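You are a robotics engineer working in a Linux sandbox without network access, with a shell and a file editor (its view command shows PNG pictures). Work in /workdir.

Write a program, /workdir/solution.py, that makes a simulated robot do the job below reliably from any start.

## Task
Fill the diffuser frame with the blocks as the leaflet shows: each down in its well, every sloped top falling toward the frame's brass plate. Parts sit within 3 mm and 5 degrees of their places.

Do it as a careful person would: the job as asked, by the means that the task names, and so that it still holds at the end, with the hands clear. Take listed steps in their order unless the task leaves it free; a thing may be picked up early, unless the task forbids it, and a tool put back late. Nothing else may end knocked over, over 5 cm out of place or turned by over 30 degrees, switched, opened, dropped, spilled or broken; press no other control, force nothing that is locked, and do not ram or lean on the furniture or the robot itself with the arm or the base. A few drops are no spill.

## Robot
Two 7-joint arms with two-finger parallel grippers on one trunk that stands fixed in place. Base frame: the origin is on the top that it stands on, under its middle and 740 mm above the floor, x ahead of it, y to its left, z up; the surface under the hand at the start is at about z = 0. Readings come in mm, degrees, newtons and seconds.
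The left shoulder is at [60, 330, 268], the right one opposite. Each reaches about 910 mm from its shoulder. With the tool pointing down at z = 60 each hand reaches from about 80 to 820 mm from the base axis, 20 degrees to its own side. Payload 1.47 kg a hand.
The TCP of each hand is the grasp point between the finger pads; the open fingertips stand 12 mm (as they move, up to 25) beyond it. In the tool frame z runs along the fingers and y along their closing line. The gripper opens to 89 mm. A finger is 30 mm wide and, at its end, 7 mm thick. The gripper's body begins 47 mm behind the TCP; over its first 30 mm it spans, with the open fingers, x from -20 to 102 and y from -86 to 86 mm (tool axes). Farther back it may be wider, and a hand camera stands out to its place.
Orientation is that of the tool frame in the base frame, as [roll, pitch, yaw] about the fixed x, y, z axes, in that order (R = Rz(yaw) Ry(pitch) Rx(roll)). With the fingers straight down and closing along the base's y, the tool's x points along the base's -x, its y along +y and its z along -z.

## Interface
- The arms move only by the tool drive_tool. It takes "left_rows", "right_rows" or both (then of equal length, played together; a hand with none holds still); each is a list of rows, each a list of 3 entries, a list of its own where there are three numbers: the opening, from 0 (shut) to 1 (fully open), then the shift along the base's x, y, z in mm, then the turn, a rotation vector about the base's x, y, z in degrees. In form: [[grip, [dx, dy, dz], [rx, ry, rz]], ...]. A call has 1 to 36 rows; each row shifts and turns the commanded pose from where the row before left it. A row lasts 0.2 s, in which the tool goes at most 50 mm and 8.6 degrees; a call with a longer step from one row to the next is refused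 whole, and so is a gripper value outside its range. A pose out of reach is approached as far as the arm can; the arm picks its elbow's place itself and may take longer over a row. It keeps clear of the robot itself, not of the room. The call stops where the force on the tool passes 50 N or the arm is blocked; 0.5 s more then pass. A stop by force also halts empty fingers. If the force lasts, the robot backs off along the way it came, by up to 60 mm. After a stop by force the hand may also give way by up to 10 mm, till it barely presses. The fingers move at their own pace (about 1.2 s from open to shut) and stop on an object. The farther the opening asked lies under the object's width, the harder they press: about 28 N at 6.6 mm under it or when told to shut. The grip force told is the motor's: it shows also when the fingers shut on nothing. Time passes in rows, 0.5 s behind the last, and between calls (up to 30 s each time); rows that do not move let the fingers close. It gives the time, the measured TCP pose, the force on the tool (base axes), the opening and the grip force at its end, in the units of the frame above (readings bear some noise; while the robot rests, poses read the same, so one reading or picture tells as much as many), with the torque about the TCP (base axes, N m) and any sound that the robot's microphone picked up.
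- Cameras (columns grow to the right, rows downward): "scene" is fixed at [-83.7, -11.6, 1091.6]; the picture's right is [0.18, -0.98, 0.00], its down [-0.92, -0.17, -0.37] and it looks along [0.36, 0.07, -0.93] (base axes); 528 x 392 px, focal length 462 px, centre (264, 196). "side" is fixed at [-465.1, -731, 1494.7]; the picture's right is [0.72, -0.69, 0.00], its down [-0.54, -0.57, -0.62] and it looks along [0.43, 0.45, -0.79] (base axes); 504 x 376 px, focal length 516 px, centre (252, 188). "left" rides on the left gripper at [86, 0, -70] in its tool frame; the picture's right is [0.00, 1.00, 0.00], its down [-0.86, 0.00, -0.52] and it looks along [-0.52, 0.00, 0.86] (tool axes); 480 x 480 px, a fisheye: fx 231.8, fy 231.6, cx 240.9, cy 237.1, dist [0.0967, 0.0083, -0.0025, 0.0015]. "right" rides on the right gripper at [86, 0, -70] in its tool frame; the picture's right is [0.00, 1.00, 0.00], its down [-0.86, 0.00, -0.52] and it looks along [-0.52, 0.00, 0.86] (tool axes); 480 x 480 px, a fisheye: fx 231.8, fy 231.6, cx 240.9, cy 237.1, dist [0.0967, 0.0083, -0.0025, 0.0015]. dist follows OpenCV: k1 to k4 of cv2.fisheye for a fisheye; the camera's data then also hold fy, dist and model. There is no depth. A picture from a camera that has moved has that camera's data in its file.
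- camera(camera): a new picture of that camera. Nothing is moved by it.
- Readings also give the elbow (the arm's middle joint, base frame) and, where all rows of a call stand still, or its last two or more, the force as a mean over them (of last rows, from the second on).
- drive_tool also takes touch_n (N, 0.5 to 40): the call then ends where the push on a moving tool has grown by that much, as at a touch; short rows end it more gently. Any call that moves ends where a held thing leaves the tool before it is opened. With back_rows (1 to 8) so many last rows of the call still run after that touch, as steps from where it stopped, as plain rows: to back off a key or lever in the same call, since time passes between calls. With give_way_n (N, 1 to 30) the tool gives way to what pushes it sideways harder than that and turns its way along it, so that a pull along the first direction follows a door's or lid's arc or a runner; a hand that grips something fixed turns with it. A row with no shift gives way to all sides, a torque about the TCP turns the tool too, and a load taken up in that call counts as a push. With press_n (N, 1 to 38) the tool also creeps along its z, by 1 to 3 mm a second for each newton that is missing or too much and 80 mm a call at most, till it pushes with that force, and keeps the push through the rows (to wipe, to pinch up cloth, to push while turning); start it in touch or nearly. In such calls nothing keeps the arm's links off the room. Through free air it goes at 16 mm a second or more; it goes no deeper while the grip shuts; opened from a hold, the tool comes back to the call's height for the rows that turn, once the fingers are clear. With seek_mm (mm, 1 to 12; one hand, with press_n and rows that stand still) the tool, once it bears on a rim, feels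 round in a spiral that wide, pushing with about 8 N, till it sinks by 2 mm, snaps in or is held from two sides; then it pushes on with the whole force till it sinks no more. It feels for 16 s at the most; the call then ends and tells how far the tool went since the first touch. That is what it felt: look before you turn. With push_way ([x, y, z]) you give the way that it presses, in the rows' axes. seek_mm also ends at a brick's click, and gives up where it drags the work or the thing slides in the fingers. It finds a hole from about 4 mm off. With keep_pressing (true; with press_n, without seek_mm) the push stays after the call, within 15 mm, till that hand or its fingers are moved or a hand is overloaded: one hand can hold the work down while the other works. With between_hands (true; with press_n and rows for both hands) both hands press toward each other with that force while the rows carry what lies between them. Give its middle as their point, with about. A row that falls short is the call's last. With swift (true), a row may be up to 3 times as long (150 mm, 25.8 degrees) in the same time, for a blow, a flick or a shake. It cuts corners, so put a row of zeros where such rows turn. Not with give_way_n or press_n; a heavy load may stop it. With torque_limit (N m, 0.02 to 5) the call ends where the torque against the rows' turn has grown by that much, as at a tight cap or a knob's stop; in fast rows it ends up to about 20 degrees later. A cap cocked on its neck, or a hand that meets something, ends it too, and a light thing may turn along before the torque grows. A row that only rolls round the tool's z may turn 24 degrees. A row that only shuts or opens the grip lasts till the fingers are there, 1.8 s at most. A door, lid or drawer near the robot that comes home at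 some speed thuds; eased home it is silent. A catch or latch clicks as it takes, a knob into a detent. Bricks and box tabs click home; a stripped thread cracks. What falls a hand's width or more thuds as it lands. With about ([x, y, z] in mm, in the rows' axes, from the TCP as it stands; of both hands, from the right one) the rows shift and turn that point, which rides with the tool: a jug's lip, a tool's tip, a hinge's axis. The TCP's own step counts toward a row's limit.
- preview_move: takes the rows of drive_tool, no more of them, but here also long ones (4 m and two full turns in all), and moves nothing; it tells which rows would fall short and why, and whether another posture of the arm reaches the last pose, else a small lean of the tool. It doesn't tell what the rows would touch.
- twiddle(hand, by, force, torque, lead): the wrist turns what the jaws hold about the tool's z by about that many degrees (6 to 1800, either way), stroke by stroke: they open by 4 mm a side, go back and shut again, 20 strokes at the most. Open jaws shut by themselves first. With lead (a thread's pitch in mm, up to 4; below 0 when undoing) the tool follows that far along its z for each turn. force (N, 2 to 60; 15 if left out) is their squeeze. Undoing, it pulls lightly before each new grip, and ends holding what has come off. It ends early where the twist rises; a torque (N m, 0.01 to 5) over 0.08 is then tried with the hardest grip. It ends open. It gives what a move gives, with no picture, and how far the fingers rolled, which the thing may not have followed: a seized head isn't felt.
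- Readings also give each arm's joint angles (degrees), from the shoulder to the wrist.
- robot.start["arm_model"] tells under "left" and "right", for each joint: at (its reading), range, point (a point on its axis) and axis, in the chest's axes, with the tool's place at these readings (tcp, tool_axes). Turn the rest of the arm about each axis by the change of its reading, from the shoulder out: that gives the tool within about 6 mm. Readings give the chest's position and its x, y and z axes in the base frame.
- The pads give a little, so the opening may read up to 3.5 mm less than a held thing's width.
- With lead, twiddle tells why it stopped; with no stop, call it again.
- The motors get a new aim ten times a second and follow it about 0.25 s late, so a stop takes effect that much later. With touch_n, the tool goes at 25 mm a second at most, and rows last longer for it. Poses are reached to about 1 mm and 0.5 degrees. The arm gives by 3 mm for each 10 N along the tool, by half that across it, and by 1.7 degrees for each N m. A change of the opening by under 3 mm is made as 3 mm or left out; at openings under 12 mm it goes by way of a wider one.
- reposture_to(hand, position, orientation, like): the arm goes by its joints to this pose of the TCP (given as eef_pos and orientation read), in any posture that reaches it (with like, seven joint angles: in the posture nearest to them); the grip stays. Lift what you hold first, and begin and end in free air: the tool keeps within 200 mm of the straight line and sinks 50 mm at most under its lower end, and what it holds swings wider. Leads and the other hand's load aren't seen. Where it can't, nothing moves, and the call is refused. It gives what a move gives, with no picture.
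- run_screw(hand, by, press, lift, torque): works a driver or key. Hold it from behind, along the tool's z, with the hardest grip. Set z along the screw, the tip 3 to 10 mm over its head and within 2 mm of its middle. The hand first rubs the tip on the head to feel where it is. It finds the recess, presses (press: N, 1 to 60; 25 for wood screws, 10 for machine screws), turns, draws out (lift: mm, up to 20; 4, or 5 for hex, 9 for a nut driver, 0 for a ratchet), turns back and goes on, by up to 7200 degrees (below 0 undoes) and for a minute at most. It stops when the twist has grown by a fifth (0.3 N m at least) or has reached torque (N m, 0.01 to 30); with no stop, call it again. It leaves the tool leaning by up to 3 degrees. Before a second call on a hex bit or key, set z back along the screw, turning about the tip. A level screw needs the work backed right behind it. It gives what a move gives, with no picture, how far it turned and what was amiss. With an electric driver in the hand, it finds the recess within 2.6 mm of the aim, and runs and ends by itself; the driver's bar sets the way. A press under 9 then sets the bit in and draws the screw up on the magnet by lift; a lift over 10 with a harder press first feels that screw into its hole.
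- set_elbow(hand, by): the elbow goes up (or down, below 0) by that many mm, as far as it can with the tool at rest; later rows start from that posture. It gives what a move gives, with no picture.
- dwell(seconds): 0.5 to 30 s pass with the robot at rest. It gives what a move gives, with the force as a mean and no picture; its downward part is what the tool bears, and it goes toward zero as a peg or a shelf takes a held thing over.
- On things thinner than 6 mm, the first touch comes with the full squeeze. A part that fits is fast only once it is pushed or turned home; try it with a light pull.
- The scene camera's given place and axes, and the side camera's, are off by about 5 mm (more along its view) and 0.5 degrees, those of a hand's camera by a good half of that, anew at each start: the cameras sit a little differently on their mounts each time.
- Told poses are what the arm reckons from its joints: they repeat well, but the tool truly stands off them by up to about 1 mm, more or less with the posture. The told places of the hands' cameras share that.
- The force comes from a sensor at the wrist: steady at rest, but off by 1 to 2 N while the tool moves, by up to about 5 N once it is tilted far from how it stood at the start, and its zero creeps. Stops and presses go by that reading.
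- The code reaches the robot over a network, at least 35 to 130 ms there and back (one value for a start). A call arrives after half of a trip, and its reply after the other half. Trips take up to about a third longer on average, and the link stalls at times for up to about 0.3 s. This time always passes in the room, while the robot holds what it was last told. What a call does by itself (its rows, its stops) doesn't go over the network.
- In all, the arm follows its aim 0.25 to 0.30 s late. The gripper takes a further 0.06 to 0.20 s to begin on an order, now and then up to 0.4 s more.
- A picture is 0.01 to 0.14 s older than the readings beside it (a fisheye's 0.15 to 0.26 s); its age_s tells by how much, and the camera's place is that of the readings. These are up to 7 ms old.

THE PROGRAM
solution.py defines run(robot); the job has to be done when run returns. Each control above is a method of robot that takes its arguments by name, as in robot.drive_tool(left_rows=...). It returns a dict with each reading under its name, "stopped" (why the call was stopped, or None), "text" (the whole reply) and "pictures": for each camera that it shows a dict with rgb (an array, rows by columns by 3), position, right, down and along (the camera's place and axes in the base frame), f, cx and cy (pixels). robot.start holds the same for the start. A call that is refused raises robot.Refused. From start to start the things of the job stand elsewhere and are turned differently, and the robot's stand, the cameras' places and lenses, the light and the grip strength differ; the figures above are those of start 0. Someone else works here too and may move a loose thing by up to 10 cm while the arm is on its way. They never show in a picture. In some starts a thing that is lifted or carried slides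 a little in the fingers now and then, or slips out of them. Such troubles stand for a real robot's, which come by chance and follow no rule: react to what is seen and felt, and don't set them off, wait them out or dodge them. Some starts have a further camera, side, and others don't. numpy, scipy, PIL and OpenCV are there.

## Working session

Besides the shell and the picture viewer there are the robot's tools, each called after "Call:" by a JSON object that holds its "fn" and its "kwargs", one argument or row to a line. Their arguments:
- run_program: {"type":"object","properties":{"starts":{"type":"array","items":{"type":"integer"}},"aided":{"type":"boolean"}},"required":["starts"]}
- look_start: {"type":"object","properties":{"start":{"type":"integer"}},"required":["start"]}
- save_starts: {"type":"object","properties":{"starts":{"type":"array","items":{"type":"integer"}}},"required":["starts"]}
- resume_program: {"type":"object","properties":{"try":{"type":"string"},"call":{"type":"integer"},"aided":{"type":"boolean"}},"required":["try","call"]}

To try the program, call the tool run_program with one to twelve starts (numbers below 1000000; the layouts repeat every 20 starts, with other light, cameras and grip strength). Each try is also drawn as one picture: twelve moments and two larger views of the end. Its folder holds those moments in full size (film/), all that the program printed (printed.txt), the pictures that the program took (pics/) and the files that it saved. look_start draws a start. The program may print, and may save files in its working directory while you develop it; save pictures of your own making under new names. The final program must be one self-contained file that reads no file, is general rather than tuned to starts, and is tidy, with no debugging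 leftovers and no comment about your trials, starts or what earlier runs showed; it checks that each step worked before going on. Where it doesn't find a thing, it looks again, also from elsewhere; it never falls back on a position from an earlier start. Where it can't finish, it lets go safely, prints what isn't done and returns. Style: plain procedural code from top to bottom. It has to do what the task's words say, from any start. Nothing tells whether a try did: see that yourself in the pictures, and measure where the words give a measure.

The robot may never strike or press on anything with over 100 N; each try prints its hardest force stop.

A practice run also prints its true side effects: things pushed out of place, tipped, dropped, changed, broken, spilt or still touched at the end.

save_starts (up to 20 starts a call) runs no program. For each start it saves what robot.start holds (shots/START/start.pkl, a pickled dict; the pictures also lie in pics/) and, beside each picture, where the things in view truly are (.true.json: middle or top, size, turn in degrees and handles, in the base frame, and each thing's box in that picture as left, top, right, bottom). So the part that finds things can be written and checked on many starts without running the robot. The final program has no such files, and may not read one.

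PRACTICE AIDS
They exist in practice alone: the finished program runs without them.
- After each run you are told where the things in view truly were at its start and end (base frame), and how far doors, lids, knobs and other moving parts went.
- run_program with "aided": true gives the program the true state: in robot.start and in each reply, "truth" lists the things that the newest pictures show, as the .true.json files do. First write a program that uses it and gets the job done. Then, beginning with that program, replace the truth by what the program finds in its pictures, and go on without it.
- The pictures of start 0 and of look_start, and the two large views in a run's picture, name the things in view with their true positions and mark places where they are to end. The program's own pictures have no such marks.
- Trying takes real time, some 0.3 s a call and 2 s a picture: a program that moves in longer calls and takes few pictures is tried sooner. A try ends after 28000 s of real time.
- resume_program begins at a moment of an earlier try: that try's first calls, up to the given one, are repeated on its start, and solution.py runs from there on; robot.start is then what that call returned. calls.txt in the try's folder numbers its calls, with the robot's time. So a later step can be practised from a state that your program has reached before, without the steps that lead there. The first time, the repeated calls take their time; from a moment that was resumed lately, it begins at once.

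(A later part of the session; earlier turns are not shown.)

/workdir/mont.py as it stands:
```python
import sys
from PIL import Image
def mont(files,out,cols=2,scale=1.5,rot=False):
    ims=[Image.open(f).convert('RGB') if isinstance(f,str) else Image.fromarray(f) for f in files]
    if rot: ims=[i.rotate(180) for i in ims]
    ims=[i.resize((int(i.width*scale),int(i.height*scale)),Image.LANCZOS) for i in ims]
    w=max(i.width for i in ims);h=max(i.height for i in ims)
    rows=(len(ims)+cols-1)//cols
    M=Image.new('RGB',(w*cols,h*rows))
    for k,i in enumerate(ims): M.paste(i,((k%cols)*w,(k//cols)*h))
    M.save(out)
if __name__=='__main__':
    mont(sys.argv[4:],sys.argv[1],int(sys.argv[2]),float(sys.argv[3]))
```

```bash
cd /workdir && cat src/p5_plan.py src/p6_job.py
```

```text
# ---------------------------------------------------------------- planning a move

OPENINGS = (60.0, 50.0)                 # to take a block: the usual one, and one for tight places
RELEASE_OPENING = 50.0
READY_HEIGHT = 21.0                     # of a block's foot over its place, for the last look
LAST_DROP = 3.0                         # a block may slide this far into its well by itself


def all_grasps(colour):
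    """Tool poses in the block's own frame, and for each the share of the pads that lies on the block."""
    top, tip = HEIGHT[colour], fingertip(2 * HALF)
    heights = np.unique(np.maximum([top - 9, top - 13, top - 19, top - 30, top / 2, 0], 16))
    leans = (0, 8, -8, 16, -16) + tuple(sign * lean for lean in range(30, 181, 15) for sign in (1, -1))[:-1]
    height, side, lean, depth = grid(heights, (0, 90, 180, 270), leans, (6, 11, 16)).reshape(-1, 4).T
    grasps = pointing_down(np.outer(height, (0, 0, 1)), side, lean) @ pose(np.outer(depth - tip, (0, 0, 1)))
    pads = grid(np.linspace(-13.5, 13.5, 10), (-HALF + 1, HALF - 1), tip - np.arange(1, 38, 2)).reshape(-1, 3)
    shape = solid(block_corners(colour))
    on_block = distance_to(shape, carry(grasps, pads)).reshape(len(grasps), 10, 2, -1) < 0
    share = on_block.mean((1, 3)).min(1)
    good = (share > 0.33) & (solid_gaps(carry_spheres(grasps, PALM), [shape]) > 10)
    return grasps[good], share[good]


def hover(tools, load):
    """The tool poses straight above these at which the hand and its load are at carrying height."""
    lowest = carry(tools @ load["grip"], block_corners(load["colour"]))[..., 2].min(-1)
    spheres = carry_spheres(tools, hand_spheres(OPENINGS[0]))
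    return raised(tools, CARRY_Z + 4 - np.minimum(lowest, (spheres[..., 2] - spheres[..., 3]).min(-1)))


def hand_room(tools, opening, shapes):
    """The gap that the hand keeps on its way straight down to each pose; none where it points up."""
    room = np.where(tools[:, 2, 2] < -0.2, 40.0, -1)
    for lift in (0, 10, 20, 35, 50, 70, 90):
        free = room > 0
        if free.any():
            spheres = carry_spheres(raised(tools[free], lift), hand_spheres(opening))
            room[free] = np.minimum(room[free], solid_gaps(spheres, shapes))
    return room


def way_down(hand, tool, load, opening, shapes):
    """The best posture high above a tool pose from which the arm can go straight down to it, and the
    room that the arm has to spare; None if there is no such posture."""
    q, _ = postures(hand, tool[None])
    q = q[clearance(hand, q, opening, shapes) > 0]
    if not len(q):
        return None
    path, good = follow(hand, q, np.tile(tool, (len(q), 1, 1)), np.tile(hover(tool, load), (len(q), 1, 1)))
    path = np.concatenate([q[None], path[1:-1:2], path[-1:]])
    spare, own = (clearance(hand, path.reshape(-1, 7), opening, near).reshape(len(path), -1).min(0)
                  for near in (shapes, []))
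    spare = np.min([spare, clearance(hand, path[-1], opening, travel_bounds(load)),
                    clearance(hand, path[-1], OPENINGS[0], [], load)], 0)
    worth = np.where(good & (spare > 0), np.minimum(own, 25) - 6 * np.abs(q[:, 2]), -np.inf)
    return (path[-1, worth.argmax()], own[worth.argmax()]) if np.isfinite(worth.max()) else None


def reachable(hand, tools, opening, shapes):
    """A quick test of many tool poses: can the arm take them up at all?"""
    good = np.zeros(len(tools), bool)
    if len(tools):
        q, which = postures(hand, tools, (0, -45, 45))
        good[which[clearance(hand, q, opening, shapes) > -3]] = True
    return good


def uncovered(block, at):
    """Whether a block can go straight up from a pose, or down to it, without meeting another."""
    spheres = carry_spheres(raised(at, np.arange(10, 130, 10)), block_spheres(block["colour"]))
    return solid_gaps(spheres, block_solids(block)).min() > -4


def failures(hand, tools):
    """How often this hand has failed at about these poses."""
    count = np.zeros(len(tools))
    for which, failed in world["failed"]:
        if which == hand:
            count += (length(tools[:, :3, 3] - failed[:3, 3]) < 30) & (length(turn_between(tools, failed)) < 0.3)
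    return count


def plan_move(block, targets):
    """The best way to take a block to one of the targets (pose, well or None, extra cost), or None."""
    if not uncovered(block, block["pose"]):
        return None
    grasps, share = all_grasps(block["colour"])
    picks, shapes = block["pose"] @ grasps, obstacles(without=block)
    rooms = np.array([hand_room(picks, opening, shapes) for opening in OPENINGS])
    narrow = rooms[1] > rooms[0] + 2
    narrow &= rooms[0] < 6
    room = np.where(narrow, rooms[1], rooms[0])
    lever = length((carry(picks, np.array([[0, 0, 10.0]]))[:, 0] - middle(block))[:, :2])
    cost = (narrow + tilt(picks @ turned("x", 180)) / 60 + lever / 100
            - 5 * np.minimum(share, 0.7) - np.minimum(room, 8) / 5)
    usable = np.flatnonzero(room > 2)
    options = []
    for index, (target, well, extra) in enumerate(targets):
        puts = raised(target, LAST_DROP * bool(well)) @ grasps[usable]
        fits = hand_room(puts, RELEASE_OPENING, shapes) > (2 if well else 5)
        total = cost[usable] + extra + tilt(puts @ turned("x", 180)) / (25 if well else 60)
        options += [(value, grasp, index) for value, grasp in zip(total[fits], usable[fits])]
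    nearest_first = sorted(HANDS, key=lambda hand: length(middle(block) - arms[hand]["foot"]))
    ways, best = {}, None
    for rank, hand in enumerate(nearest_first):
        wanted = np.unique([grasp for _, grasp, _ in options]).astype(int)
        failed = failures(hand, picks)
        can_pick = set(wanted[reachable(hand, picks[wanted], OPENINGS[1], shapes) & (failed[wanted] < 3)])
        left = sorted((value + 1.5 * failed[grasp] ** 2, grasp, index)
                      for value, grasp, index in options if grasp in can_pick)[:400]
        puts = np.reshape([targets[index][0] @ grasps[grasp] for _, grasp, index in left], (-1, 4, 4))
        left = list(itertools.compress(left, reachable(hand, raised(puts, LAST_DROP), RELEASE_OPENING, shapes)))
        for value, grasp, index in left[:60]:
            value += 0.7 * rank
            if best and value > best["cost"] - 0.05:
                break
            load = {"colour": block["colour"], "grip": np.linalg.inv(grasps[grasp])}
            opening, (target, well, _) = OPENINGS[int(narrow[grasp])], targets[index]
            if (hand, grasp) not in ways:
                ways[hand, grasp] = way_down(hand, picks[grasp], load, opening, shapes)
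            way = ways[hand, grasp]
            put = way and way_down(hand, raised(target, LAST_DROP) @ grasps[grasp], load, RELEASE_OPENING, shapes)
            if put:
                value += max(0, 18 - min(way[1], put[1])) / 9
                if not best or value < best["cost"]:
                    best = {"cost": value, "block": block, "hand": hand, "load": load, "opening": opening,
                            "above": way[0], "target": target, "well": well}
    return best


def plan_put(hand, targets):
    """The first target that the held block can be taken to, as it sits in the fingers: (posture, pose, well)."""
    load, shapes = arms[hand]["load"], obstacles()
    for target, well, _ in targets:
        target = well_pose(well) if well else target
        tool = raised(target, LAST_DROP) @ np.linalg.inv(load["grip"])
        if hand_room(tool[None], RELEASE_OPENING, shapes)[0] > 0:
            way = way_down(hand, tool, load, RELEASE_OPENING, shapes)
            if way:
                return way[0], target, well
    raise Trouble(f"the {load['colour']} block can't be taken to its place in this grip")


def free_spots(block, lying, away_from=()):
    """Flat places for a block with room around them, best those on the mat where the hands work at ease."""
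    places = desk_places()[::3, ::3].reshape(-1, 3)
    inside = inside_by(world["mat"], MAT_SIZE, places)
    places[:, 2] = MAT_SIZE[2] * (inside > 0)
    reach = max(30.0, lying * (HEIGHT[block["colour"]] / 2 + 8))
    shapes = scene_solids(block) + room_solids(-400)
    room = np.min([distance_to(shape, places + (0, 0, 20)) for shape in shapes], 0) - reach
    from_feet = np.min([length(places - arms[hand]["foot"]) for hand in HANDS], 0)
    worth = (np.minimum(room, 90) + 25 * (inside > 0) - np.abs(from_feet - 330) / 6
             - np.abs(places[:, 1] - world["mat"][1, 3]) / 15 - length(places - middle(block)) / 25)
    low, high = np.array(DESK)[:, :2] + world["mat"][:2, 3]
    good = np.all((places[:, :2] > low + reach + 80) & (places[:, :2] < high - reach - 60), 1)
    good &= (np.abs(inside) > reach + 8) & (room > 12) & (from_feet > 130 + reach) & (length(places) > 100 + reach)
    for point in away_from:
        good &= length((places - point)[:, :2]) > 150
    for _, failed in world["failed"]:
        worth -= 40 * (length((places - failed[:3, 3])[:, :2]) < 60)
    spots = []
    while len(spots) < 4 and good.any():
        spots.append(places[np.where(good, worth, -np.inf).argmax()])
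        good &= length(places - spots[-1]) > 100
    return spots


def open_wells(colour):
    taken = [block["well"] for block in world["blocks"]]
    return [well for well, wanted in world["plan"].items() if wanted == colour and well not in taken]


def well_targets(block):
    return [(well_pose(well), well, length(well_pose(well)[:3, 3] - middle(block)) / 400)
            for well in open_wells(block["colour"]) if uncovered(block, well_pose(well))]


def standing_targets(spot):
    return [(pose(spot) @ turned("z", yaw), None, 0.3 if yaw % 90 else 0) for yaw in range(0, 360, 45)]


def lying_targets(colour, spot, yaw):
    at = pose(spot + (0, 0, HALF)) @ turned("z", yaw) @ turned("y", -90)
    return [(centred(colour, at @ turned("z", roll)), None, 0) for roll in (0, 90, 180, 270)]


def aside_targets(block, away_from=()):
    """Poses in free places, standing or lying."""
    targets = [target for spot in free_spots(block, False, away_from)[:2] for target in standing_targets(spot)]
    for spot, yaw in itertools.product(free_spots(block, True, away_from)[:2], (0, 90, 180, 270)):
        targets += [(at, None, 1.5) for at, _, _ in lying_targets(block["colour"], spot, yaw)]
    return targets


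def leads_to(move, next_step):
    """Whether the next step could be planned after this move."""
    block, here = move["block"], move["block"]["pose"]
    block["pose"] = move["target"]
    possible = next_step(block)
    block["pose"] = here
    return bool(possible)


def into_well(block):
    return plan_move(block, well_targets(block)) if tilt(block["pose"]) < 45 else None


def stand_up(block):
    """A move that stands a block where it can be taken into its well."""
    for spot in free_spots(block, False):
        move = plan_move(block, standing_targets(spot))
        if move and (block["colour"] != next_colour() or leads_to(move, into_well)):
            return move
    return None


def lay_handy(block):
    """A move that lays a block where it can be stood up."""
    for spot, yaw in itertools.product(free_spots(block, True), (0, 90, -90, 180)):
        move = plan_move(block, lying_targets(block["colour"], spot, yaw))
        if move and leads_to(move, stand_up):
            return move
    return None


def off_frame(block):
    return stand_up(block) or plan_move(block, aside_targets(block))


def make_room(block):
    """A move that takes away a neighbour, seated or not, that keeps the hand from a block."""
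    blocks = world["blocks"]
    near = sorted(blocks, key=lambda known: length((middle(known) - middle(block))[:2]))[1:8]
    for group in itertools.chain(*(itertools.combinations(near, count) for count in (1, 2, len(near)))):
        world["blocks"] = [known for known in blocks if not any(known is member for member in group)]
        helps = plan_move(block, aside_targets(block))
        world["blocks"] = blocks
        for neighbour in group if helps else ():
            move = off_frame(neighbour)
            if move:
                return move
    return None


def next_colour():
    return next((colour for colour in COLOURS if open_wells(colour)), None)


def next_move():
    """First clears the frame of stray blocks. Then takes a block of the colour that is due into its well,
    by way of another place if need be; failing that, clears away a block that is in the way."""
    loose = [block for block in world["blocks"] if not block["well"]]
    strays = [block for block in loose if inside_by(world["frame"], FRAME_SIZE, middle(block)[None])[0] > -HALF]
    for step, block in itertools.product((off_frame, make_room), strays):
        move = step(block)
        if move:
            return move
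    due = sorted((block for block in loose if block["colour"] == next_colour()),
                 key=lambda block: (tilt(block["pose"]) > 8, length(middle(block) - world["frame"][:3, 3])))
    for step, block in itertools.product((into_well, stand_up, lay_handy), due):
        move = step(block)
        if move:
            return move
    if not due:
        return None
    needed = np.array([middle(block) for block in due] + [target[:3, 3] for target, _, _ in well_targets(due[0])])
    gaps = [length((needed - middle(block))[:, :2]).min() for block in loose]
    for index in np.argsort(gaps):
        move = 0 < gaps[index] < 145 and plan_move(loose[index], aside_targets(loose[index], needed))
        if move:
            return move
    return None


# ---------------------------------------------------------------- looking round

def find_desk(robot):
    """Finds the mat, which tells where the desk and the walls are."""
    views = [make_view(camera, picture) for camera, picture in robot.start["pictures"].items()]
    for _ in range(3):
        mat = find_mat(views)
        if mat is not None:
            world["mat"] = mat
            return
        for hand in HANDS:
            drive(robot, hand, turned("z", 10 * (hand == "left") - 5) @ raised(tool_pose(hand), 30), touch_n=10)
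            arms[hand]["rest"] = posture(hand)
        views = [look(robot, camera) for camera in robot.start["pictures"]]
    raise Trouble("the mat is not to be seen")


def viewpoints(hand):
    """Poses from which a hand's camera takes in the desk and the leaflet, each with some alternatives."""
    centre = pose(world["mat"][:3, 3] * (1, 1, 0))
    goals = [around_foot(hand, [-30, -20, -10, 0], 260, 280), around_foot(hand, [20, 30], 370, 290),
             around_foot(hand, [65, 55], 300, 280)]
    for yaw, ahead, height, lean in ((90, -10, 210, 0), (165, 30, 190, 0), (-10, 0, 240, -15)):
        goal = centre @ turned("z", yaw * arms[hand]["side"]) @ pointing_down((ahead, 0, height), 0, lean)
        goals.append(raised(goal, np.array([0, 40])))
    if hand == "right" and "plan" not in world:
        goals.append(centre @ pointing_down([(20, -100, 200), (20, -100, 240)], 180, -15))
    return goals


def tour(robot):
    """Pictures from all round. Each tour after the first looks from somewhat other places."""
    world["tours"] += 1
    random = np.random.default_rng(world["tours"])
    views = []
    for hand in sorted(HANDS, key=lambda hand: -np.abs(posture(hand) - arms[hand]["rest"]).max()):
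        for goals in viewpoints(hand):
            if world["tours"] > 1:
                aside = pose(random.uniform(-70, 70, (3, 3)) * (1, 1, 0.3)) @ goals[0]
                goals = np.concatenate([aside @ turned("z", random.uniform(-30, 30, 3)), goals])
            try:
                travel_to(robot, hand, goals)
            except Trouble:
                continue
            views.append(look(robot, hand))
    return views


def set_frame(frame):
    """The seated blocks go with the frame."""
    world["frame"] = frame
    for block in world["blocks"]:
        if block["well"]:
            block["pose"] = well_pose(block["well"])


def well_of(block):
    """The well of its colour in which a block sits as it should, or None."""
    for well in open_wells(block["colour"]):
        proper = dict(block, pose=well_pose(well))
        if length(middle(block) - middle(proper)) < 4 and length(turn_between(block["pose"], proper["pose"])) < 0.1:
            return well
    return None


def gone(block, views):
    """Whether the views show something else where a block was last known to be."""
    corners = carry(block["pose"], block_corners(block["colour"]))
    faces = corners[FACE_CORNERS]
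    points = (0.6 * faces + 0.4 * faces.mean(1, keepdims=True)).reshape(-1, 3)
    shapes = scene_solids() + [leaflet_solid()]
    votes = [sample(view["evidence"][block["colour"]], project(view, points[in_sight(view, points, shapes)]))
             for view in views if length(eye(view)[:3, 3] - points.mean(0)) < 450]
    votes = np.concatenate(votes + [[]])
    return len(votes) > 3 and np.mean(votes > -0.5) < 0.5


def forget(block):
    world["blocks"] = [known for known in world["blocks"] if known is not block]


def confirm(block, views):
    """Whether new views show a block where it was known to be, with its top sloping as it did.
    Corrects the pose of a loose block by them."""
    colour, shapes = block["colour"], scene_solids(block)
    views = nearest_views(views, colour, block["pose"], shapes)
    at, score, count = fit(colour, block["pose"], views, CLOSE, shapes)
    rolled = best_fit(colour, block["pose"] @ turned("z", [90, 180, 270]), views, CLOSE, shapes)[0]
    if gone(block, views) or (count > 20 and score < max(0.25, rolled - 0.1)):
        return False
    if not block["well"]:
        block["pose"] = at
    return True


def find_again(block, views):
    """Whether a loose block is still about where it was, in whatever way it lies there."""
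    score, block["pose"] = fit_block(block["colour"], block["pose"], views, scene_solids(block))
    return score > 0.33 and not gone(block, views)


def survey(robot):
    """Finds the frame, the leaflet's plan and the blocks, or checks what is known of them."""
    for _ in range(3):
        views = tour(robot)
        frame = find_frame(views)
        if frame is None:
            continue
        set_frame(frame)
        if "plan" not in world:
            calibrate(views)
            guesses = world["mat"] @ pose(grid([-12, 0, 12], [-12, 0, 12], [0]).reshape(-1, 3))
            world["mat"] = best_fit("mat", guesses, views, RESTING, ())[1]
            world.update(read_leaflet(views))
            if "plan" not in world:
                continue
            find_blocks(views)
            calibrate(views)
        for block in world["blocks"]:
            if not (confirm if block["well"] else find_again)(block, views):
                forget(block)
        if any(map(missing, COLOURS)):
            find_blocks(views)
        for block in world["blocks"]:
            block["well"] = block["well"] or well_of(block)
        if not any(map(missing, COLOURS)):
            return
    if "plan" not in world:
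        raise Trouble("the frame and the leaflet are not to be seen")


# ---------------------------------------------------------------- handling a block

def holding(hand):
    return abs(now[hand + "_gripper_width"] - 2 * HALF) < 6


def lower(robot, hand, goal):
    """Goes down to a pose, and gives up at a touch."""
    stopped = drive(robot, hand, goal, step=10, touch_n=8)
    if stopped or length(tool_pose(hand)[:3, 3] - goal[:3, 3]) > 4:
        raise Trouble(f"the {hand} hand did not get down: {stopped or 'out of reach'}")


def pick(robot, move):
    """Takes a block up, looking at it and its neighbours twice on the way down."""
    hand, block, grasp = move["hand"], move["block"], np.linalg.inv(move["load"]["grip"])
    near = [known for known in world["blocks"] if not known["well"] and length(middle(known) - middle(block)) < 170]
    travel(robot, hand, move["above"])
    set_fingers(robot, hand, move["opening"])
    views = []
    for last_look in (False, True):
        views.append(look(robot, hand))
        if any(gone(known, views[-1:]) for known in near) or not confirm(block, views):
            raise Trouble(f"the {block['colour']} block or one near it is not where it was")
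        tool = block["pose"] @ grasp
        fingers = carry_spheres(tool, finger_spheres(move["opening"]))
        clear = block_solid(block)["corners"][:, 2].max() + 15 - (fingers[:, 2] - fingers[:, 3]).min()
        drive(robot, hand, raised(tool, tool_pose(hand)[2, 3] - tool[2, 3]))
        lower(robot, hand, raised(tool, 0 if last_look else clear))
    set_fingers(robot, hand, 0)
    if not holding(hand):
        raise Trouble(f"the fingers did not shut on the {block['colour']} block")
    forget(block)
    arms[hand]["load"] = dict(move["load"])
    rise(robot, hand)


def held_block(hand):
    load = arms[hand]["load"]
    return {"colour": load["colour"], "pose": tool_pose(hand) @ load["grip"], "well": None}


def measure_grip(hand, view):
    """Finds how the block sits in the fingers now. Returns how far it has slid, or None if that is not to be seen."""
    load, tool = arms[hand]["load"], tool_pose(hand)
    colour, before = load["colour"], tool @ load["grip"]
    spread, shapes = (5, 1.5, 5, 0.4, 6, 0.4), scene_solids()

    def slid(at):
        return length(carry(at, block_corners(colour)) - carry(before, block_corners(colour))).max()

    slides = grid(np.arange(-24, 25, 8), [0], np.arange(-8, 33, 8), [0], [-14, 0, 14], [0]).reshape(-1, 6)
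    fits = [best_fit(colour, [tool @ twisted(slide) @ load["grip"]], [view], spread, shapes, tool)
            for slide in slides if length(slide[:3]) < 35]
    score, at = max(fits, key=lambda pair: pair[0] - slid(pair[1]) / 300 - max(0, (pair[1] - before)[2, 3]) / 150)
    otherwise = best_fit(colour, lookalikes(colour, at)[1:], [view], spread, shapes, tool)
    if otherwise[0] > max(score + 0.1, 0.5):
        score, at = otherwise
    if score < 0.28:
        return None
    load["grip"] = np.linalg.inv(tool) @ at
    return slid(at)


def follow_frame(hand, view):
    """Finds the frame again in a view from over it. Returns how far it has moved."""
    before = world["frame"]
    shapes = block_solids() + [block_solid(held_block(hand))]
    frame, score, _ = fit("frame", before, [view], (4, 4, 1, 0.005, 0.005, 2), shapes)
    if score < 0.25:
        raise Trouble("the frame is not where it was")
    set_frame(frame)
    return length(frame[:3, 3] - before[:3, 3])


def all_as_planned(robot, hand, well):
    """Measures the held block and, over a well, the frame. Returns whether they have stayed near their places."""
    view = look(robot, hand)
    if not holding(hand):
        raise Trouble(f"the block slipped out of the {hand} hand")
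    slid = measure_grip(hand, view)
    if not well:
        return slid is None or slid < 8
    return slid is not None and slid + follow_frame(hand, view) < 8


def tool_over(hand, place, height):
    return raised(place, height) @ np.linalg.inv(arms[hand]["load"]["grip"])


def height_over(hand, place):
    return held_block(hand)["pose"][2, 3] - place[2, 3]


def bring_down(robot, hand, target, well):
    """Lowers the held block to its place, taking aim high over it and again before its foot goes out
    of sight between its neighbours. Returns whether it got there."""
    tops = [shape["corners"][:, 2].max() - target[2, 3] for shape in block_solids()
            if length((shape["corners"].mean(0) - target[:3, 3])[:2]) < 1.2 * PITCH]
    for height in (max(tops + [READY_HEIGHT]), READY_HEIGHT):
        if not all_as_planned(robot, hand, well):
            return False
        place = well_pose(well) if well else target
        drive(robot, hand, tool_over(hand, place, height_over(hand, place)), touch_n=8)
        if drive(robot, hand, tool_over(hand, place, height), step=10, touch_n=6):
            return False
    drive(robot, hand, tool_over(hand, place, -1), step=2, touch_n=16 if well else 5)
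    return holding(hand) and height_over(hand, place) < 6


def put(robot, hand, targets):
    """Sets the held block down at the first of the targets that it can be taken to, and checks it there."""
    for _ in range(6):
        above, target, well = plan_put(hand, targets)
        travel(robot, hand, above)
        if bring_down(robot, hand, target, well):
            break
    else:
        world["failed"].append((hand, tool_pose(hand)))
        raise Trouble("the block does not go down into its place")
    block = dict(held_block(hand), pose=well_pose(well) if well else target)
    let_go(robot, hand)
    world["blocks"].append(block)
    if not confirm(block, [look(robot, hand)]):
        forget(block)
        raise Trouble(f"the {block['colour']} block did not stay where it was put")
    block["well"] = well_of(block)
    set_frame(world["frame"])


def let_go(robot, hand):
    arms[hand]["load"] = None
    if arms[hand]["opening"] < RELEASE_OPENING:
        set_fingers(robot, hand, np.clip(now[hand + "_gripper_width"] + 10, RELEASE_OPENING, FULL_OPENING))
    rise(robot, hand)


def get_clear(robot, hand):
    """After a step that did not work: sets down what the hand still holds, and goes up."""
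    try:
        if arms[hand]["load"] and holding(hand):
            put(robot, hand, aside_targets(held_block(hand)))
    except (Trouble, robot.Refused):
        if arms[hand]["load"] and holding(hand):
            drive(robot, hand, raised(tool_pose(hand), -tool_pose(hand)[2, 3]), step=5, touch_n=5)
    let_go(robot, hand)


# ---------------------------------------------------------------- the job

def make_move(robot, move):
    hand = move["hand"]
    try:
        pick(robot, move)
        targets = [(move["target"], move["well"], 0)]
        put(robot, hand, targets + (well_targets(held_block(hand)) if move["well"] else []))
    except (Trouble, robot.Refused):
        world["failed"].append((hand, move["block"]["pose"] @ np.linalg.inv(move["load"]["grip"])))
        get_clear(robot, hand)
        raise


def fill_frame(robot):
    """Puts the blocks in, colour by colour, and ends once a last look round finds them all in place."""
    setbacks = 0
    for _ in range(60):
        if not next_colour():
            survey(robot)
        if not next_colour():
            return
        try:
            move = next_move()
            if not move:
                raise Trouble(f"no {next_colour()} block can be taken")
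            make_move(robot, move)
            setbacks = 0 if move["well"] else setbacks
        except (Trouble, robot.Refused) as trouble:
            setbacks += 1
            if setbacks > 6:
                raise
            print(f"Looking again: {trouble}")
            survey(robot)


def run(robot):
    for state in (now, arms, mounts, neutrals, world):
        state.clear()
    world.update(blocks=[], failed=[], tours=0)
    read(robot.start)
    for hand in HANDS:
        set_up_arm(robot, hand)
    try:
        find_desk(robot)
        for hand in HANDS:
            park(robot, hand)
        survey(robot)
        fill_frame(robot)
        for hand in HANDS:
            park(robot, hand)
    except (Trouble, robot.Refused) as trouble:
        print(f"Stopped: {trouble}")
    seated = [block["colour"] for block in world["blocks"] if block["well"]]
    left = [f"{COUNT[colour] - seated.count(colour)} {colour}" for colour in COLOURS if seated.count(colour) < COUNT[colour]]
    print(f"Not done: these blocks are not in their wells: {', '.join(left)}." if left else "All blocks are in their wells.")
```

```bash
cd /workdir && cat devlog.py && cat lg.sh && ls runs | tail -30 && ./lg.sh 013 | grep -v "survey done.*missing \[0, 0, 0, 0\]" | cut -c1-220 | tail -60
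```

```text
# ======== development logging
import pickle, time as _time
_shots = []; _t0 = _time.time(); _print = print
def print(*a, **k):
    with open('log.txt', 'a') as f: _print(*a, file=f)
    if str(a[0]).startswith(('All', 'Not done', 'Stopped')): _print(*a)
def _desc(at, kind=None):
    c = at[:3, 3] if kind in (None, 'frame') else carry(at, np.array([[0, 0, HEIGHT[kind] / 2 + 2.9]]))[0]
    return '(%.1f %.1f %.1f) yaw %.1f tilt %.1f' % (*c, np.degrees(np.arctan2(at[1, 0], at[0, 0])), tilt(at))
def _truth(at, kind):
    T = now.get('truth')
    if not T: return ''
    c = carry(at, np.array([[0, 0, 14 if kind == 'frame' else HEIGHT[kind] / 2 + 2.9]]))[0]
    t = min(T, key=lambda t: length(c - t['centre']))
    return ' | true %s yaw %s tilt %s err %s' % (t['centre'], t['yaw'], t['tilt'], (c - t['centre']).round(1).tolist())
def _log(*a): print('[%4.0f|%4.0f]' % (now['t'], _time.time() - _t0), *a, flush=True)
def _wrap(name, after=None, before=None):
    f = globals()[name]
    def g(*a, **k):
        b = before(*a, **k) if before else None
        r = f(*a, **k)
        if after: after(r, *a, **k)
        return r
    globals()[name] = g
_last = {}
_make_view = make_view
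def make_view(camera, picture):
    import copy
    _shots.append(dict(cam=camera, tag='', pic=picture, truth=now.get('truth'), now={k: v for k, v in now.items() if k not in ('truth', 'arm_model', 'text')},
                       world=copy.deepcopy(world), mounts=dict(mounts), arms={h: {k: copy.deepcopy(arms[h][k]) for k in ('load', 'opening', 'rest')} for h in HANDS}))
    return _make_view(camera, picture)
_wrap('best_fit', after=lambda r, *a, **k: _last.setdefault('scores', []).append(round(float(r[0]), 2)))
_wrap('fit', after=lambda r, *a, **k: (_last.update(fit=r), _last.setdefault('fits', []).append(r[1:])))
_wrap('fit_block', after=lambda r, *a, **k: _last.update(fb=r))
def _after_survey(r, robot):
    _log('survey done #%d' % len(_shots), 'frame', _desc(world['frame']), _truth(world['frame'], 'frame'), 'missing', [missing(c) for c in COLOURS], 'seated', sum(bool(b['well']) for b in world['blocks']))
    for b in world['blocks']:
        if not b['well'] and (tilt(b['pose']) > 1 or inside_by(world['frame'], FRAME_SIZE, middle(b)[None])[0] > -20): print('       ', b['colour'], _desc(b['pose'], b['colour']), _truth(b['pose'], b['colour']))
_wrap('survey', after=_after_survey)
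_wrap('tour', after=lambda r, robot: _log('tour', len(r), 'views up to #%d' % (len(_shots) - 1)))
def _before_move(robot, m):
    b = m['block']; G = np.linalg.inv(m['load']['grip']); X = turned('x', 180)
    _log('MOVE', b['colour'], m['hand'], _desc(b['pose'], b['colour']), 'lean %.0f>%.0f' % (tilt(b['pose'] @ G @ X), tilt(m['target'] @ G @ X)), 'across' if abs(G[0, 1]) > .5 else 'along',
         'depth %.0f open %d cost %.1f' % (HEIGHT[b['colour']] - (G @ pose((0, 0, 24)))[2, 3], m['opening'], m['cost']), '->', tuple(map(int, m['well'])) if m['well'] else _desc(m['target']))
_wrap('make_move', before=_before_move)
def _after_confirm(r, b, views):
    if len(views) <= 2 or not r: _log('   confirm #%d' % (len(_shots) - 1), r, b['colour'], b['well'] and tuple(map(int, b['well'])), _desc(b['pose'], b['colour']), 'score %.2f n %d' % _last['fits'][0], 'rolled', _last['scores'], _truth(b['pose'], b['colour']))
_wrap('confirm', after=_after_confirm, before=lambda *a: _last.update(scores=[], fits=[]))
_wrap('gone', after=lambda r, b, v: r and _log('   GONE #%d' % (len(_shots) - 1), b['colour'], _desc(b['pose'], b['colour']), _truth(b['pose'], b['colour'])))
_wrap('find_again', after=lambda r, b, v: r or _log('   not found again', b['colour'], _desc(b['pose'], b['colour']), _last['fb'][0], _truth(b['pose'], b['colour'])))
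_wrap('measure_grip', before=lambda *a: _last.update(scores=[]), after=lambda r, h, v: _log('   grip #%d moved %.1f' % (len(_shots) - 1, -1 if r is None else r), [max(_last['scores'][:-1]), _last['scores'][-1]], _desc(held_block(h)['pose'], arms[h]['load']['colour']), _truth(held_block(h)['pose'], arms[h]['load']['colour'])))
_wrap('follow_frame', after=lambda r, h, v: _log('   frame moved %.1f score %.2f n %d' % (r, *_last['fit'][1:]), _desc(world['frame']), _truth(world['frame'], 'frame')))
def _after_drive(r, robot, hand, goal, step=35, **k):
    if r or step == 2: _log('   drive', 'off', (tool_pose(hand)[:3, 3] - goal[:3, 3]).round(1).tolist(), 'F', now[hand + '_wrist_force'], 'w', now[hand + '_gripper_width'], str(r)[:90])
_wrap('drive', after=_after_drive)
_wrap('get_clear', before=lambda robot, h: _log('GET CLEAR', h, repr(__import__('sys').exc_info()[1])[:200]))
_run = run
def run(robot):
    _rep = robot.reposture_to
    class _R:
        Refused = robot.Refused; start = robot.start
        def __getattr__(self, n):
            f = getattr(robot, n)
            def g(**k):
                try: r = f(**k)
                except robot.Refused as e:
                    _log('   REFUSED', n, str(e)[:300], {a: np.round(b).tolist() for a, b in k.items() if a in ('position', 'like')}, np.round(now[k.get('hand', 'left') + '_joint angles']).tolist()); raise
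                if n == 'reposture_to' and (r['stopped'] or np.abs(np.subtract(r[k['hand'] + '_joint angles'], k['like'])).max() > 15): _log('   REPOSTURE', r['stopped'], np.round(k['like']).tolist(), np.round(r[k['hand'] + '_joint angles']).tolist())
                return r
            return g
    try:
        _run(_R())
    finally:
        for s in _shots: s['pic'] = dict(s['pic'], rgb=cv2.imencode('.png', s['pic']['rgb'])[1])
        pickle.dump(_shots, open('shots.pkl', 'wb'))
        _log('end')
#!/bin/sh
# compact log of troubles
for d in runs/$1_start*; do echo "== $d"; grep -v "confirm.*True\|grip #\|frame moved\|drive off\|MOVE\|tour\|^Looking\|^All\|end$\|not found again" $d/log.txt | grep -v "^        " | sed 's/frame (.*missing/missing/; s/the commanded pose is now the measured one//; s/stopped (.* hand)://' | cut -c1-150; done
010_start0
010_start12
010_start5
010_start9
011_start1
011_start2
011_start3
011_start4
011_start5
011_start6
011_start7
011_start8
012_start10
012_start11
012_start13
012_start14
012_start15
012_start16
012_start17
012_start18
012_start19
013_start11
013_start13
013_start15
013_start17
013_start19
013_start29
013_start32
013_start36
014_start29
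== runs/013_start11
== runs/013_start13
[ 354| 399]    GONE #43 yellow (425.1 -75.2 43.4) yaw 72.5 tilt 0.0  | true [347.0, -62.0, 44.0] yaw 79.0 tilt 0 err [78.1, -13.2, -0.6]
[ 354| 399] GET CLEAR right Trouble('the yellow block or one near it is not where it was')
[ 707| 694]    REPOSTURE None [63.0, 3.0, -0.0, 110.0, 0.0, 67.0, 153.0] [45.0, 3.0, 18.0, 110.0, -1.0, 68.0, 153.0]
== runs/013_start15
[ 632| 619]    REPOSTURE None [63.0, 2.0, 0.0, 110.0, 0.0, 67.0, 152.0] [44.0, 2.0, 19.0, 110.0, -1.0, 68.0, 153.0]
== runs/013_start17
[ 128| 234] GET CLEAR left Trouble('the block slipped out of the left hand')
== runs/013_start19
[ 272| 336]    REPOSTURE  the held thing left the tool;  [33.0, -7.0, -0.0, 125.0, -0.0, 62.0, 33.0] [32.0, -7.0, 0.0, 124.0, 0.0, 62.0, 32.0]
[ 275| 336] GET CLEAR left Trouble('the left arm stopped on its way:  the held thing left the tool; ')
[ 930| 886]    REPOSTURE None [54.0, -1.0, 0.0, 114.0, 0.0, 67.0, 144.0] [37.0, -1.0, 17.0, 114.0, 0.0, 67.0, 144.0]
[1080| 981] GET CLEAR right Trouble('the right hand did not get down: out of reach')
== runs/013_start29
[ 305| 363] GET CLEAR left Trouble('the left hand stopped on its way up: stopped in row 10 (left hand): the held thing left the tool; ')
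[ 833| 821]    REPOSTURE None [63.0, 2.0, -0.0, 110.0, 0.0, 67.0, 153.0] [47.0, 2.0, 16.0, 110.0, -1.0, 68.0, 153.0]
[1033| 955] GET CLEAR right Trouble('the right hand did not get down: out of reach')
[1116|1012] GET CLEAR right Trouble('the right hand did not get down: out of reach')
[1180|1075] GET CLEAR right Trouble('no way found for the right arm')
[1267|1127] GET CLEAR right Trouble('the right hand did not get down: out of reach')
[1332|1171]    REFUSED reposture_to it found no way there; nothing moved {'position': [69.0, -206.0, 218.0], 'like': [121.0, -52.0, 18.0, 163.0, -17.0
[1332|1171]    REFUSED reposture_to it found no way there; nothing moved {'position': [69.0, -206.0, 218.0], 'like': [121.0, -52.0, 18.0, 163.0, -17.0
[1332|1171]    REFUSED reposture_to it found no way there; nothing moved {'position': [69.0, -206.0, 218.0], 'like': [121.0, -52.0, 18.0, 163.0, -17.0
[1332|1171]    REFUSED reposture_to it found no way there; nothing moved {'position': [69.0, -206.0, 218.0], 'like': [121.0, -52.0, 18.0, 163.0, -17.0
[1332|1171] GET CLEAR right Trouble('no way found for the right arm')
[1407|1220] GET CLEAR right Trouble('the right hand did not get down: out of reach')
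[1465|1278] GET CLEAR right Trouble('no way found for the right arm')
Stopped: no way found for the right arm
Not done: these blocks are not in their wells: 1 blue.
== runs/013_start32
== runs/013_start36
[ 521| 579]    GONE #58 yellow (193.2 578.0 20.0) yaw 11.6 tilt 90.0  | true [222.0, 588.0, 20.0] yaw 10.0 tilt 90 err [-28.8, -10.0, -0.0]
[ 521| 579] GET CLEAR left Trouble('the yellow block or one near it is not where it was')
[ 824| 839]    REPOSTURE None [63.0, 3.0, -0.0, 110.0, 0.0, 67.0, 153.0] [48.0, 2.0, 15.0, 110.0, -1.0, 67.0, 153.0]
```

```bash
cd /workdir && cat harness.py t_plan.py; cat t_dbg.py | head -50; ls runs/013_start29 | head -20; sed -n 1,40p runs/013_start29/calls.txt | cut -c1-200
```

```text
import types, glob, sys, time
sys.path.insert(0,'/workdir')
import dev
for _f in sorted(glob.glob('/workdir/src/p*.py')): exec(compile(open(_f).read(),_f,'exec'))
np.set_printoptions(precision=1,suppress=True,linewidth=170)
FR={0:(378,102),1:(328,102),2:(378,52),3:(378,102),4:(328,102),5:(328,102),6:(378,-48),7:(328,102),8:(378,-48),9:(328,102),10:(328,102),11:(378,-48),12:(328,52),13:(328,102),14:(328,102),15:(328,102),16:(328,102),17:(378,102),18:(328,102),19:(378,52)}
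def setup(s):
    robot=types.SimpleNamespace(start=dev.start(s)); now.clear(); world.clear(); read(robot.start)
    for h in HANDS: set_up_arm(robot,h)
    fx,fy=FR[s%20]
    world['mat']=pose((fx-9,fy,8)); world['frame']=pose((fx,fy,8))@turned('z',-90); world['blocks']=[]
    return robot
import pickle
from mont import mont
COL={46:'white',71:'yellow',96:'red',121:'blue'}
def tblocks(T):
    out=[]
    for t in T:
        if 'block' not in t['name']: continue
        c=COL[int(t['size'][2])]; h=t['size'][2]
        R=turned('z',t['yaw'])
        if t['tilt']>45: R=R@turned('y',90)
        out.append({'colour':c,'pose':pose(t['centre'])@R@pose((0,0,-h/2)),'tilt':t['tilt'],'t':t})
    return out
def load_views(f,cams=HANDS):
    V=[]
    for sh in pickle.load(open(f,'rb')):
        if sh['cam'] not in cams: continue
        now.update(sh['now'])
        for h in HANDS: arms[h]['opening']=now[h+'_gripper_width']
        v=make_view(sh['cam'],sh['pic']); v.update(tag=sh['tag'],rgb=sh['pic']['rgb'],truth=sh['truth'],now=dict(sh['now'])); V.append(v)
    return V
def draw(v,bodies,scale=2,mask=True,shapes=()):
    im=cv2.resize(v['rgb'] if 'rgb' in v else np.uint8(v['image']),None,fx=scale,fy=scale,interpolation=cv2.INTER_CUBIC)
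    if mask:
        m=cv2.resize(np.uint8(v['depth']<4000),None,fx=scale,fy=scale,interpolation=cv2.INTER_NEAREST)
        cv2.drawContours(im,cv2.findContours(m,cv2.RETR_LIST,cv2.CHAIN_APPROX_NONE)[0],-1,(255,0,255),1)
    for kind,at in bodies:
        e=find_edges(v,kind,at,shapes)
        if e:
            ag=agreement(e[2],e[3],np.zeros(len(e[0])),0.9).max(1)
            for p,a in zip(project(v,e[0]),ag):
                cv2.circle(im,tuple(int(round(x*16)) for x in (p+0.5)*scale-0.5),14,(0,255,0) if a>0.4 else (255,255,0) if a>0.15 else (255,0,0),-1,cv2.LINE_AA,4)
    return im
def desc(at,kind=None):
    c=at[:3,3] if kind in(None,'frame') else carry(at,np.array([[0,0,HEIGHT[kind]/2+3]]))[0]
    return '%7.1f %7.1f %6.1f yaw %7.1f tilt %5.1f'%(*c,np.degrees(np.arctan2(at[1,0],at[0,0])),tilt(at))
def showmounts():
    for h,m in mounts.items(): print('  mount',h,m[:3,3].round(2).tolist(),np.degrees(Rotation.from_matrix(m[:3,:3]).as_rotvec()).round(2).tolist())

import copy
_cache={}
def shots(run):
    if run not in _cache:
        _cache[run]=pickle.load(open(glob.glob(f'runs/{run}*/shots.pkl')[0],'rb'))
    return _cache[run]
def shot(run,k):
    S=shots(run); sh=S[k]
    if not arms or arms.get('_run')!=run and False: pass
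    if _cache.get('cur')!=run:
        s=int(glob.glob(f'runs/{run}*')[0].split('start')[1]); 
        robot=types.SimpleNamespace(start=dev.start(s%20)); now.clear(); read(robot.start)
        for h in HANDS: set_up_arm(robot,h)
        _cache['cur']=run
    now.update(sh['now']); world.clear(); world.update(copy.deepcopy(sh['world'])); mounts.clear(); mounts.update(sh['mounts'])
    for h in HANDS: arms[h].update(copy.deepcopy(sh['arms'][h]))
    pic=dict(sh['pic']); pic['rgb']=cv2.imdecode(pic['rgb'],1)
    v=make_view(sh['cam'],pic); v.update(rgb=pic['rgb'],truth=sh['truth'],k=k)
    return v
def crop(im,v,p,scale,r=70):
    c=project(v,np.array(p,float)[None])[0]*scale; x,y=int(c[0]),int(c[1]); R=int(r*scale)
    im=cv2.copyMakeBorder(im,R,R,R,R,cv2.BORDER_CONSTANT); return im[y:y+2*R,x:x+2*R]
def evim(v,kind,scale):
    e=np.uint8((v['evidence'][kind]+1)*127); return cv2.resize(np.dstack([e]*3),None,fx=scale,fy=scale,interpolation=cv2.INTER_NEAREST)
exec(open('harness.py').read())
PLAN={(float(c-2),float(1-r)):{'r':'red','w':'white','b':'blue','y':'yellow'}[k] for r,row in enumerate(['rwbyw','ybwbr','wyrwy']) for c,k in enumerate(row)}
def prep():
    for h in HANDS:
        q,w=postures(h,around_foot(h,[-15,0,10],230,340)); sp=clearance(h,q,89,travel_bounds(None)); arms[h]['rest']=q[np.argmin(np.where(sp>3,3*w+np.abs(q[:,2]),99))]
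def sim(verb=False,limit=40):
    blocks=world['blocks']
    for n in range(limit):
        colour=next_colour()
        if not colour: return n
        t=time.time(); m=next_move()
        if not m: print('  STUCK',colour,[desc(b['pose'],colour) for b in blocks if b['colour']==colour and not b['well']]); return None
        b=m['block']; G=np.linalg.inv(m['load']['grip']); P=b['pose']@G; X=turned('x',180)
        tip=(G@pose((0,0,24)))[2,3]
        if not m['well'] or tilt(P@X)>20 or m['cost']>-1.5 or verb: print('  %-6s %-5s'%(b['colour'],m['hand']),'%4.0f %4.0f t%2.0f'%(*middle(b)[:2],tilt(b['pose'])),'lean %3.0f>%3.0f'%(tilt(P@X),tilt(m['target']@G@X)),'d %2.0f o %d c %.1f'%(HEIGHT[b['colour']]-tip,m['opening'],m['cost']),tuple(map(int,m['well'])) if m['well'] else '%4.0f %4.0f t%2.0f'%(*m['target'][:2,3],tilt(m['target'])),'%.0fs'%(time.time()-t))
        b['pose']=m['target']; b['well']=m['well']
    print('  LOOP')
if __name__=='__main__':
  for s in sys.argv[1:]:
    if '_' in s:
        r,_,k=s.partition(':'); shot(r,int(k or 17)); world['failed']=[]
    else:
        s=int(s); setup(s); mounts.clear(); f=f'/tmp/blocks{s}.pkl'
        import os
        if not os.path.exists(f):
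            V=load_views(glob.glob(f'runs/00[56]_start{s}/shots.pkl')[0]); calibrate(V); find_blocks(V); pickle.dump(world['blocks'],open(f,'wb'))
        world.update(plan=PLAN,failed=[],blocks=pickle.load(open(f,'rb')),leaflet=behind_mat()@pose((-30,5,0))); prep()
    print(s); print('  moves',sim())
exec(open('harness.py').read())
for run in ('013_start29','013_start19'):
  S=shots(run)
  for k,sh in enumerate(S):
    h=sh['cam']
    if h=='right' and sh['now']['t']>1012 and sh['now']['t']<1110 and sh['now']['right_gripper_width']<70: print(run,k,round(sh['now']['t']),sh['now'][h+'_eef_pos'],sh['now'][h+'_joint angles'])
calls.txt
film
film.png
log.txt
pics
printed.txt
shots.pkl
solution.py
1 3.8 s reposture_to
2 5.4 s reposture_to
3 8.9 s reposture_to
4 10.0 s reposture_to
5 11.0 s dwell
6 11.1 s camera
7 13.7 s reposture_to
8 14.8 s dwell
9 14.8 s camera
10 17.2 s reposture_to
11 18.3 s dwell
12 18.4 s camera
13 20.9 s reposture_to
14 22.0 s dwell
15 22.1 s camera
16 24.3 s reposture_to
17 25.4 s dwell
18 25.4 s camera
19 29.5 s reposture_to
20 30.6 s dwell
21 30.6 s camera
22 32.5 s reposture_to
23 33.5 s reposture_to
24 34.6 s dwell
25 34.7 s camera
26 37.3 s reposture_to
27 38.3 s dwell
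28 38.4 s camera
29 40.9 s reposture_to
30 42.0 s dwell
31 42.0 s camera
32 43.7 s reposture_to
33 44.8 s dwell
34 44.8 s camera
35 47.1 s reposture_to
36 48.1 s dwell
37 48.2 s camera
38 53.0 s reposture_to
39 54.1 s dwell
40 54.1 s camera
```

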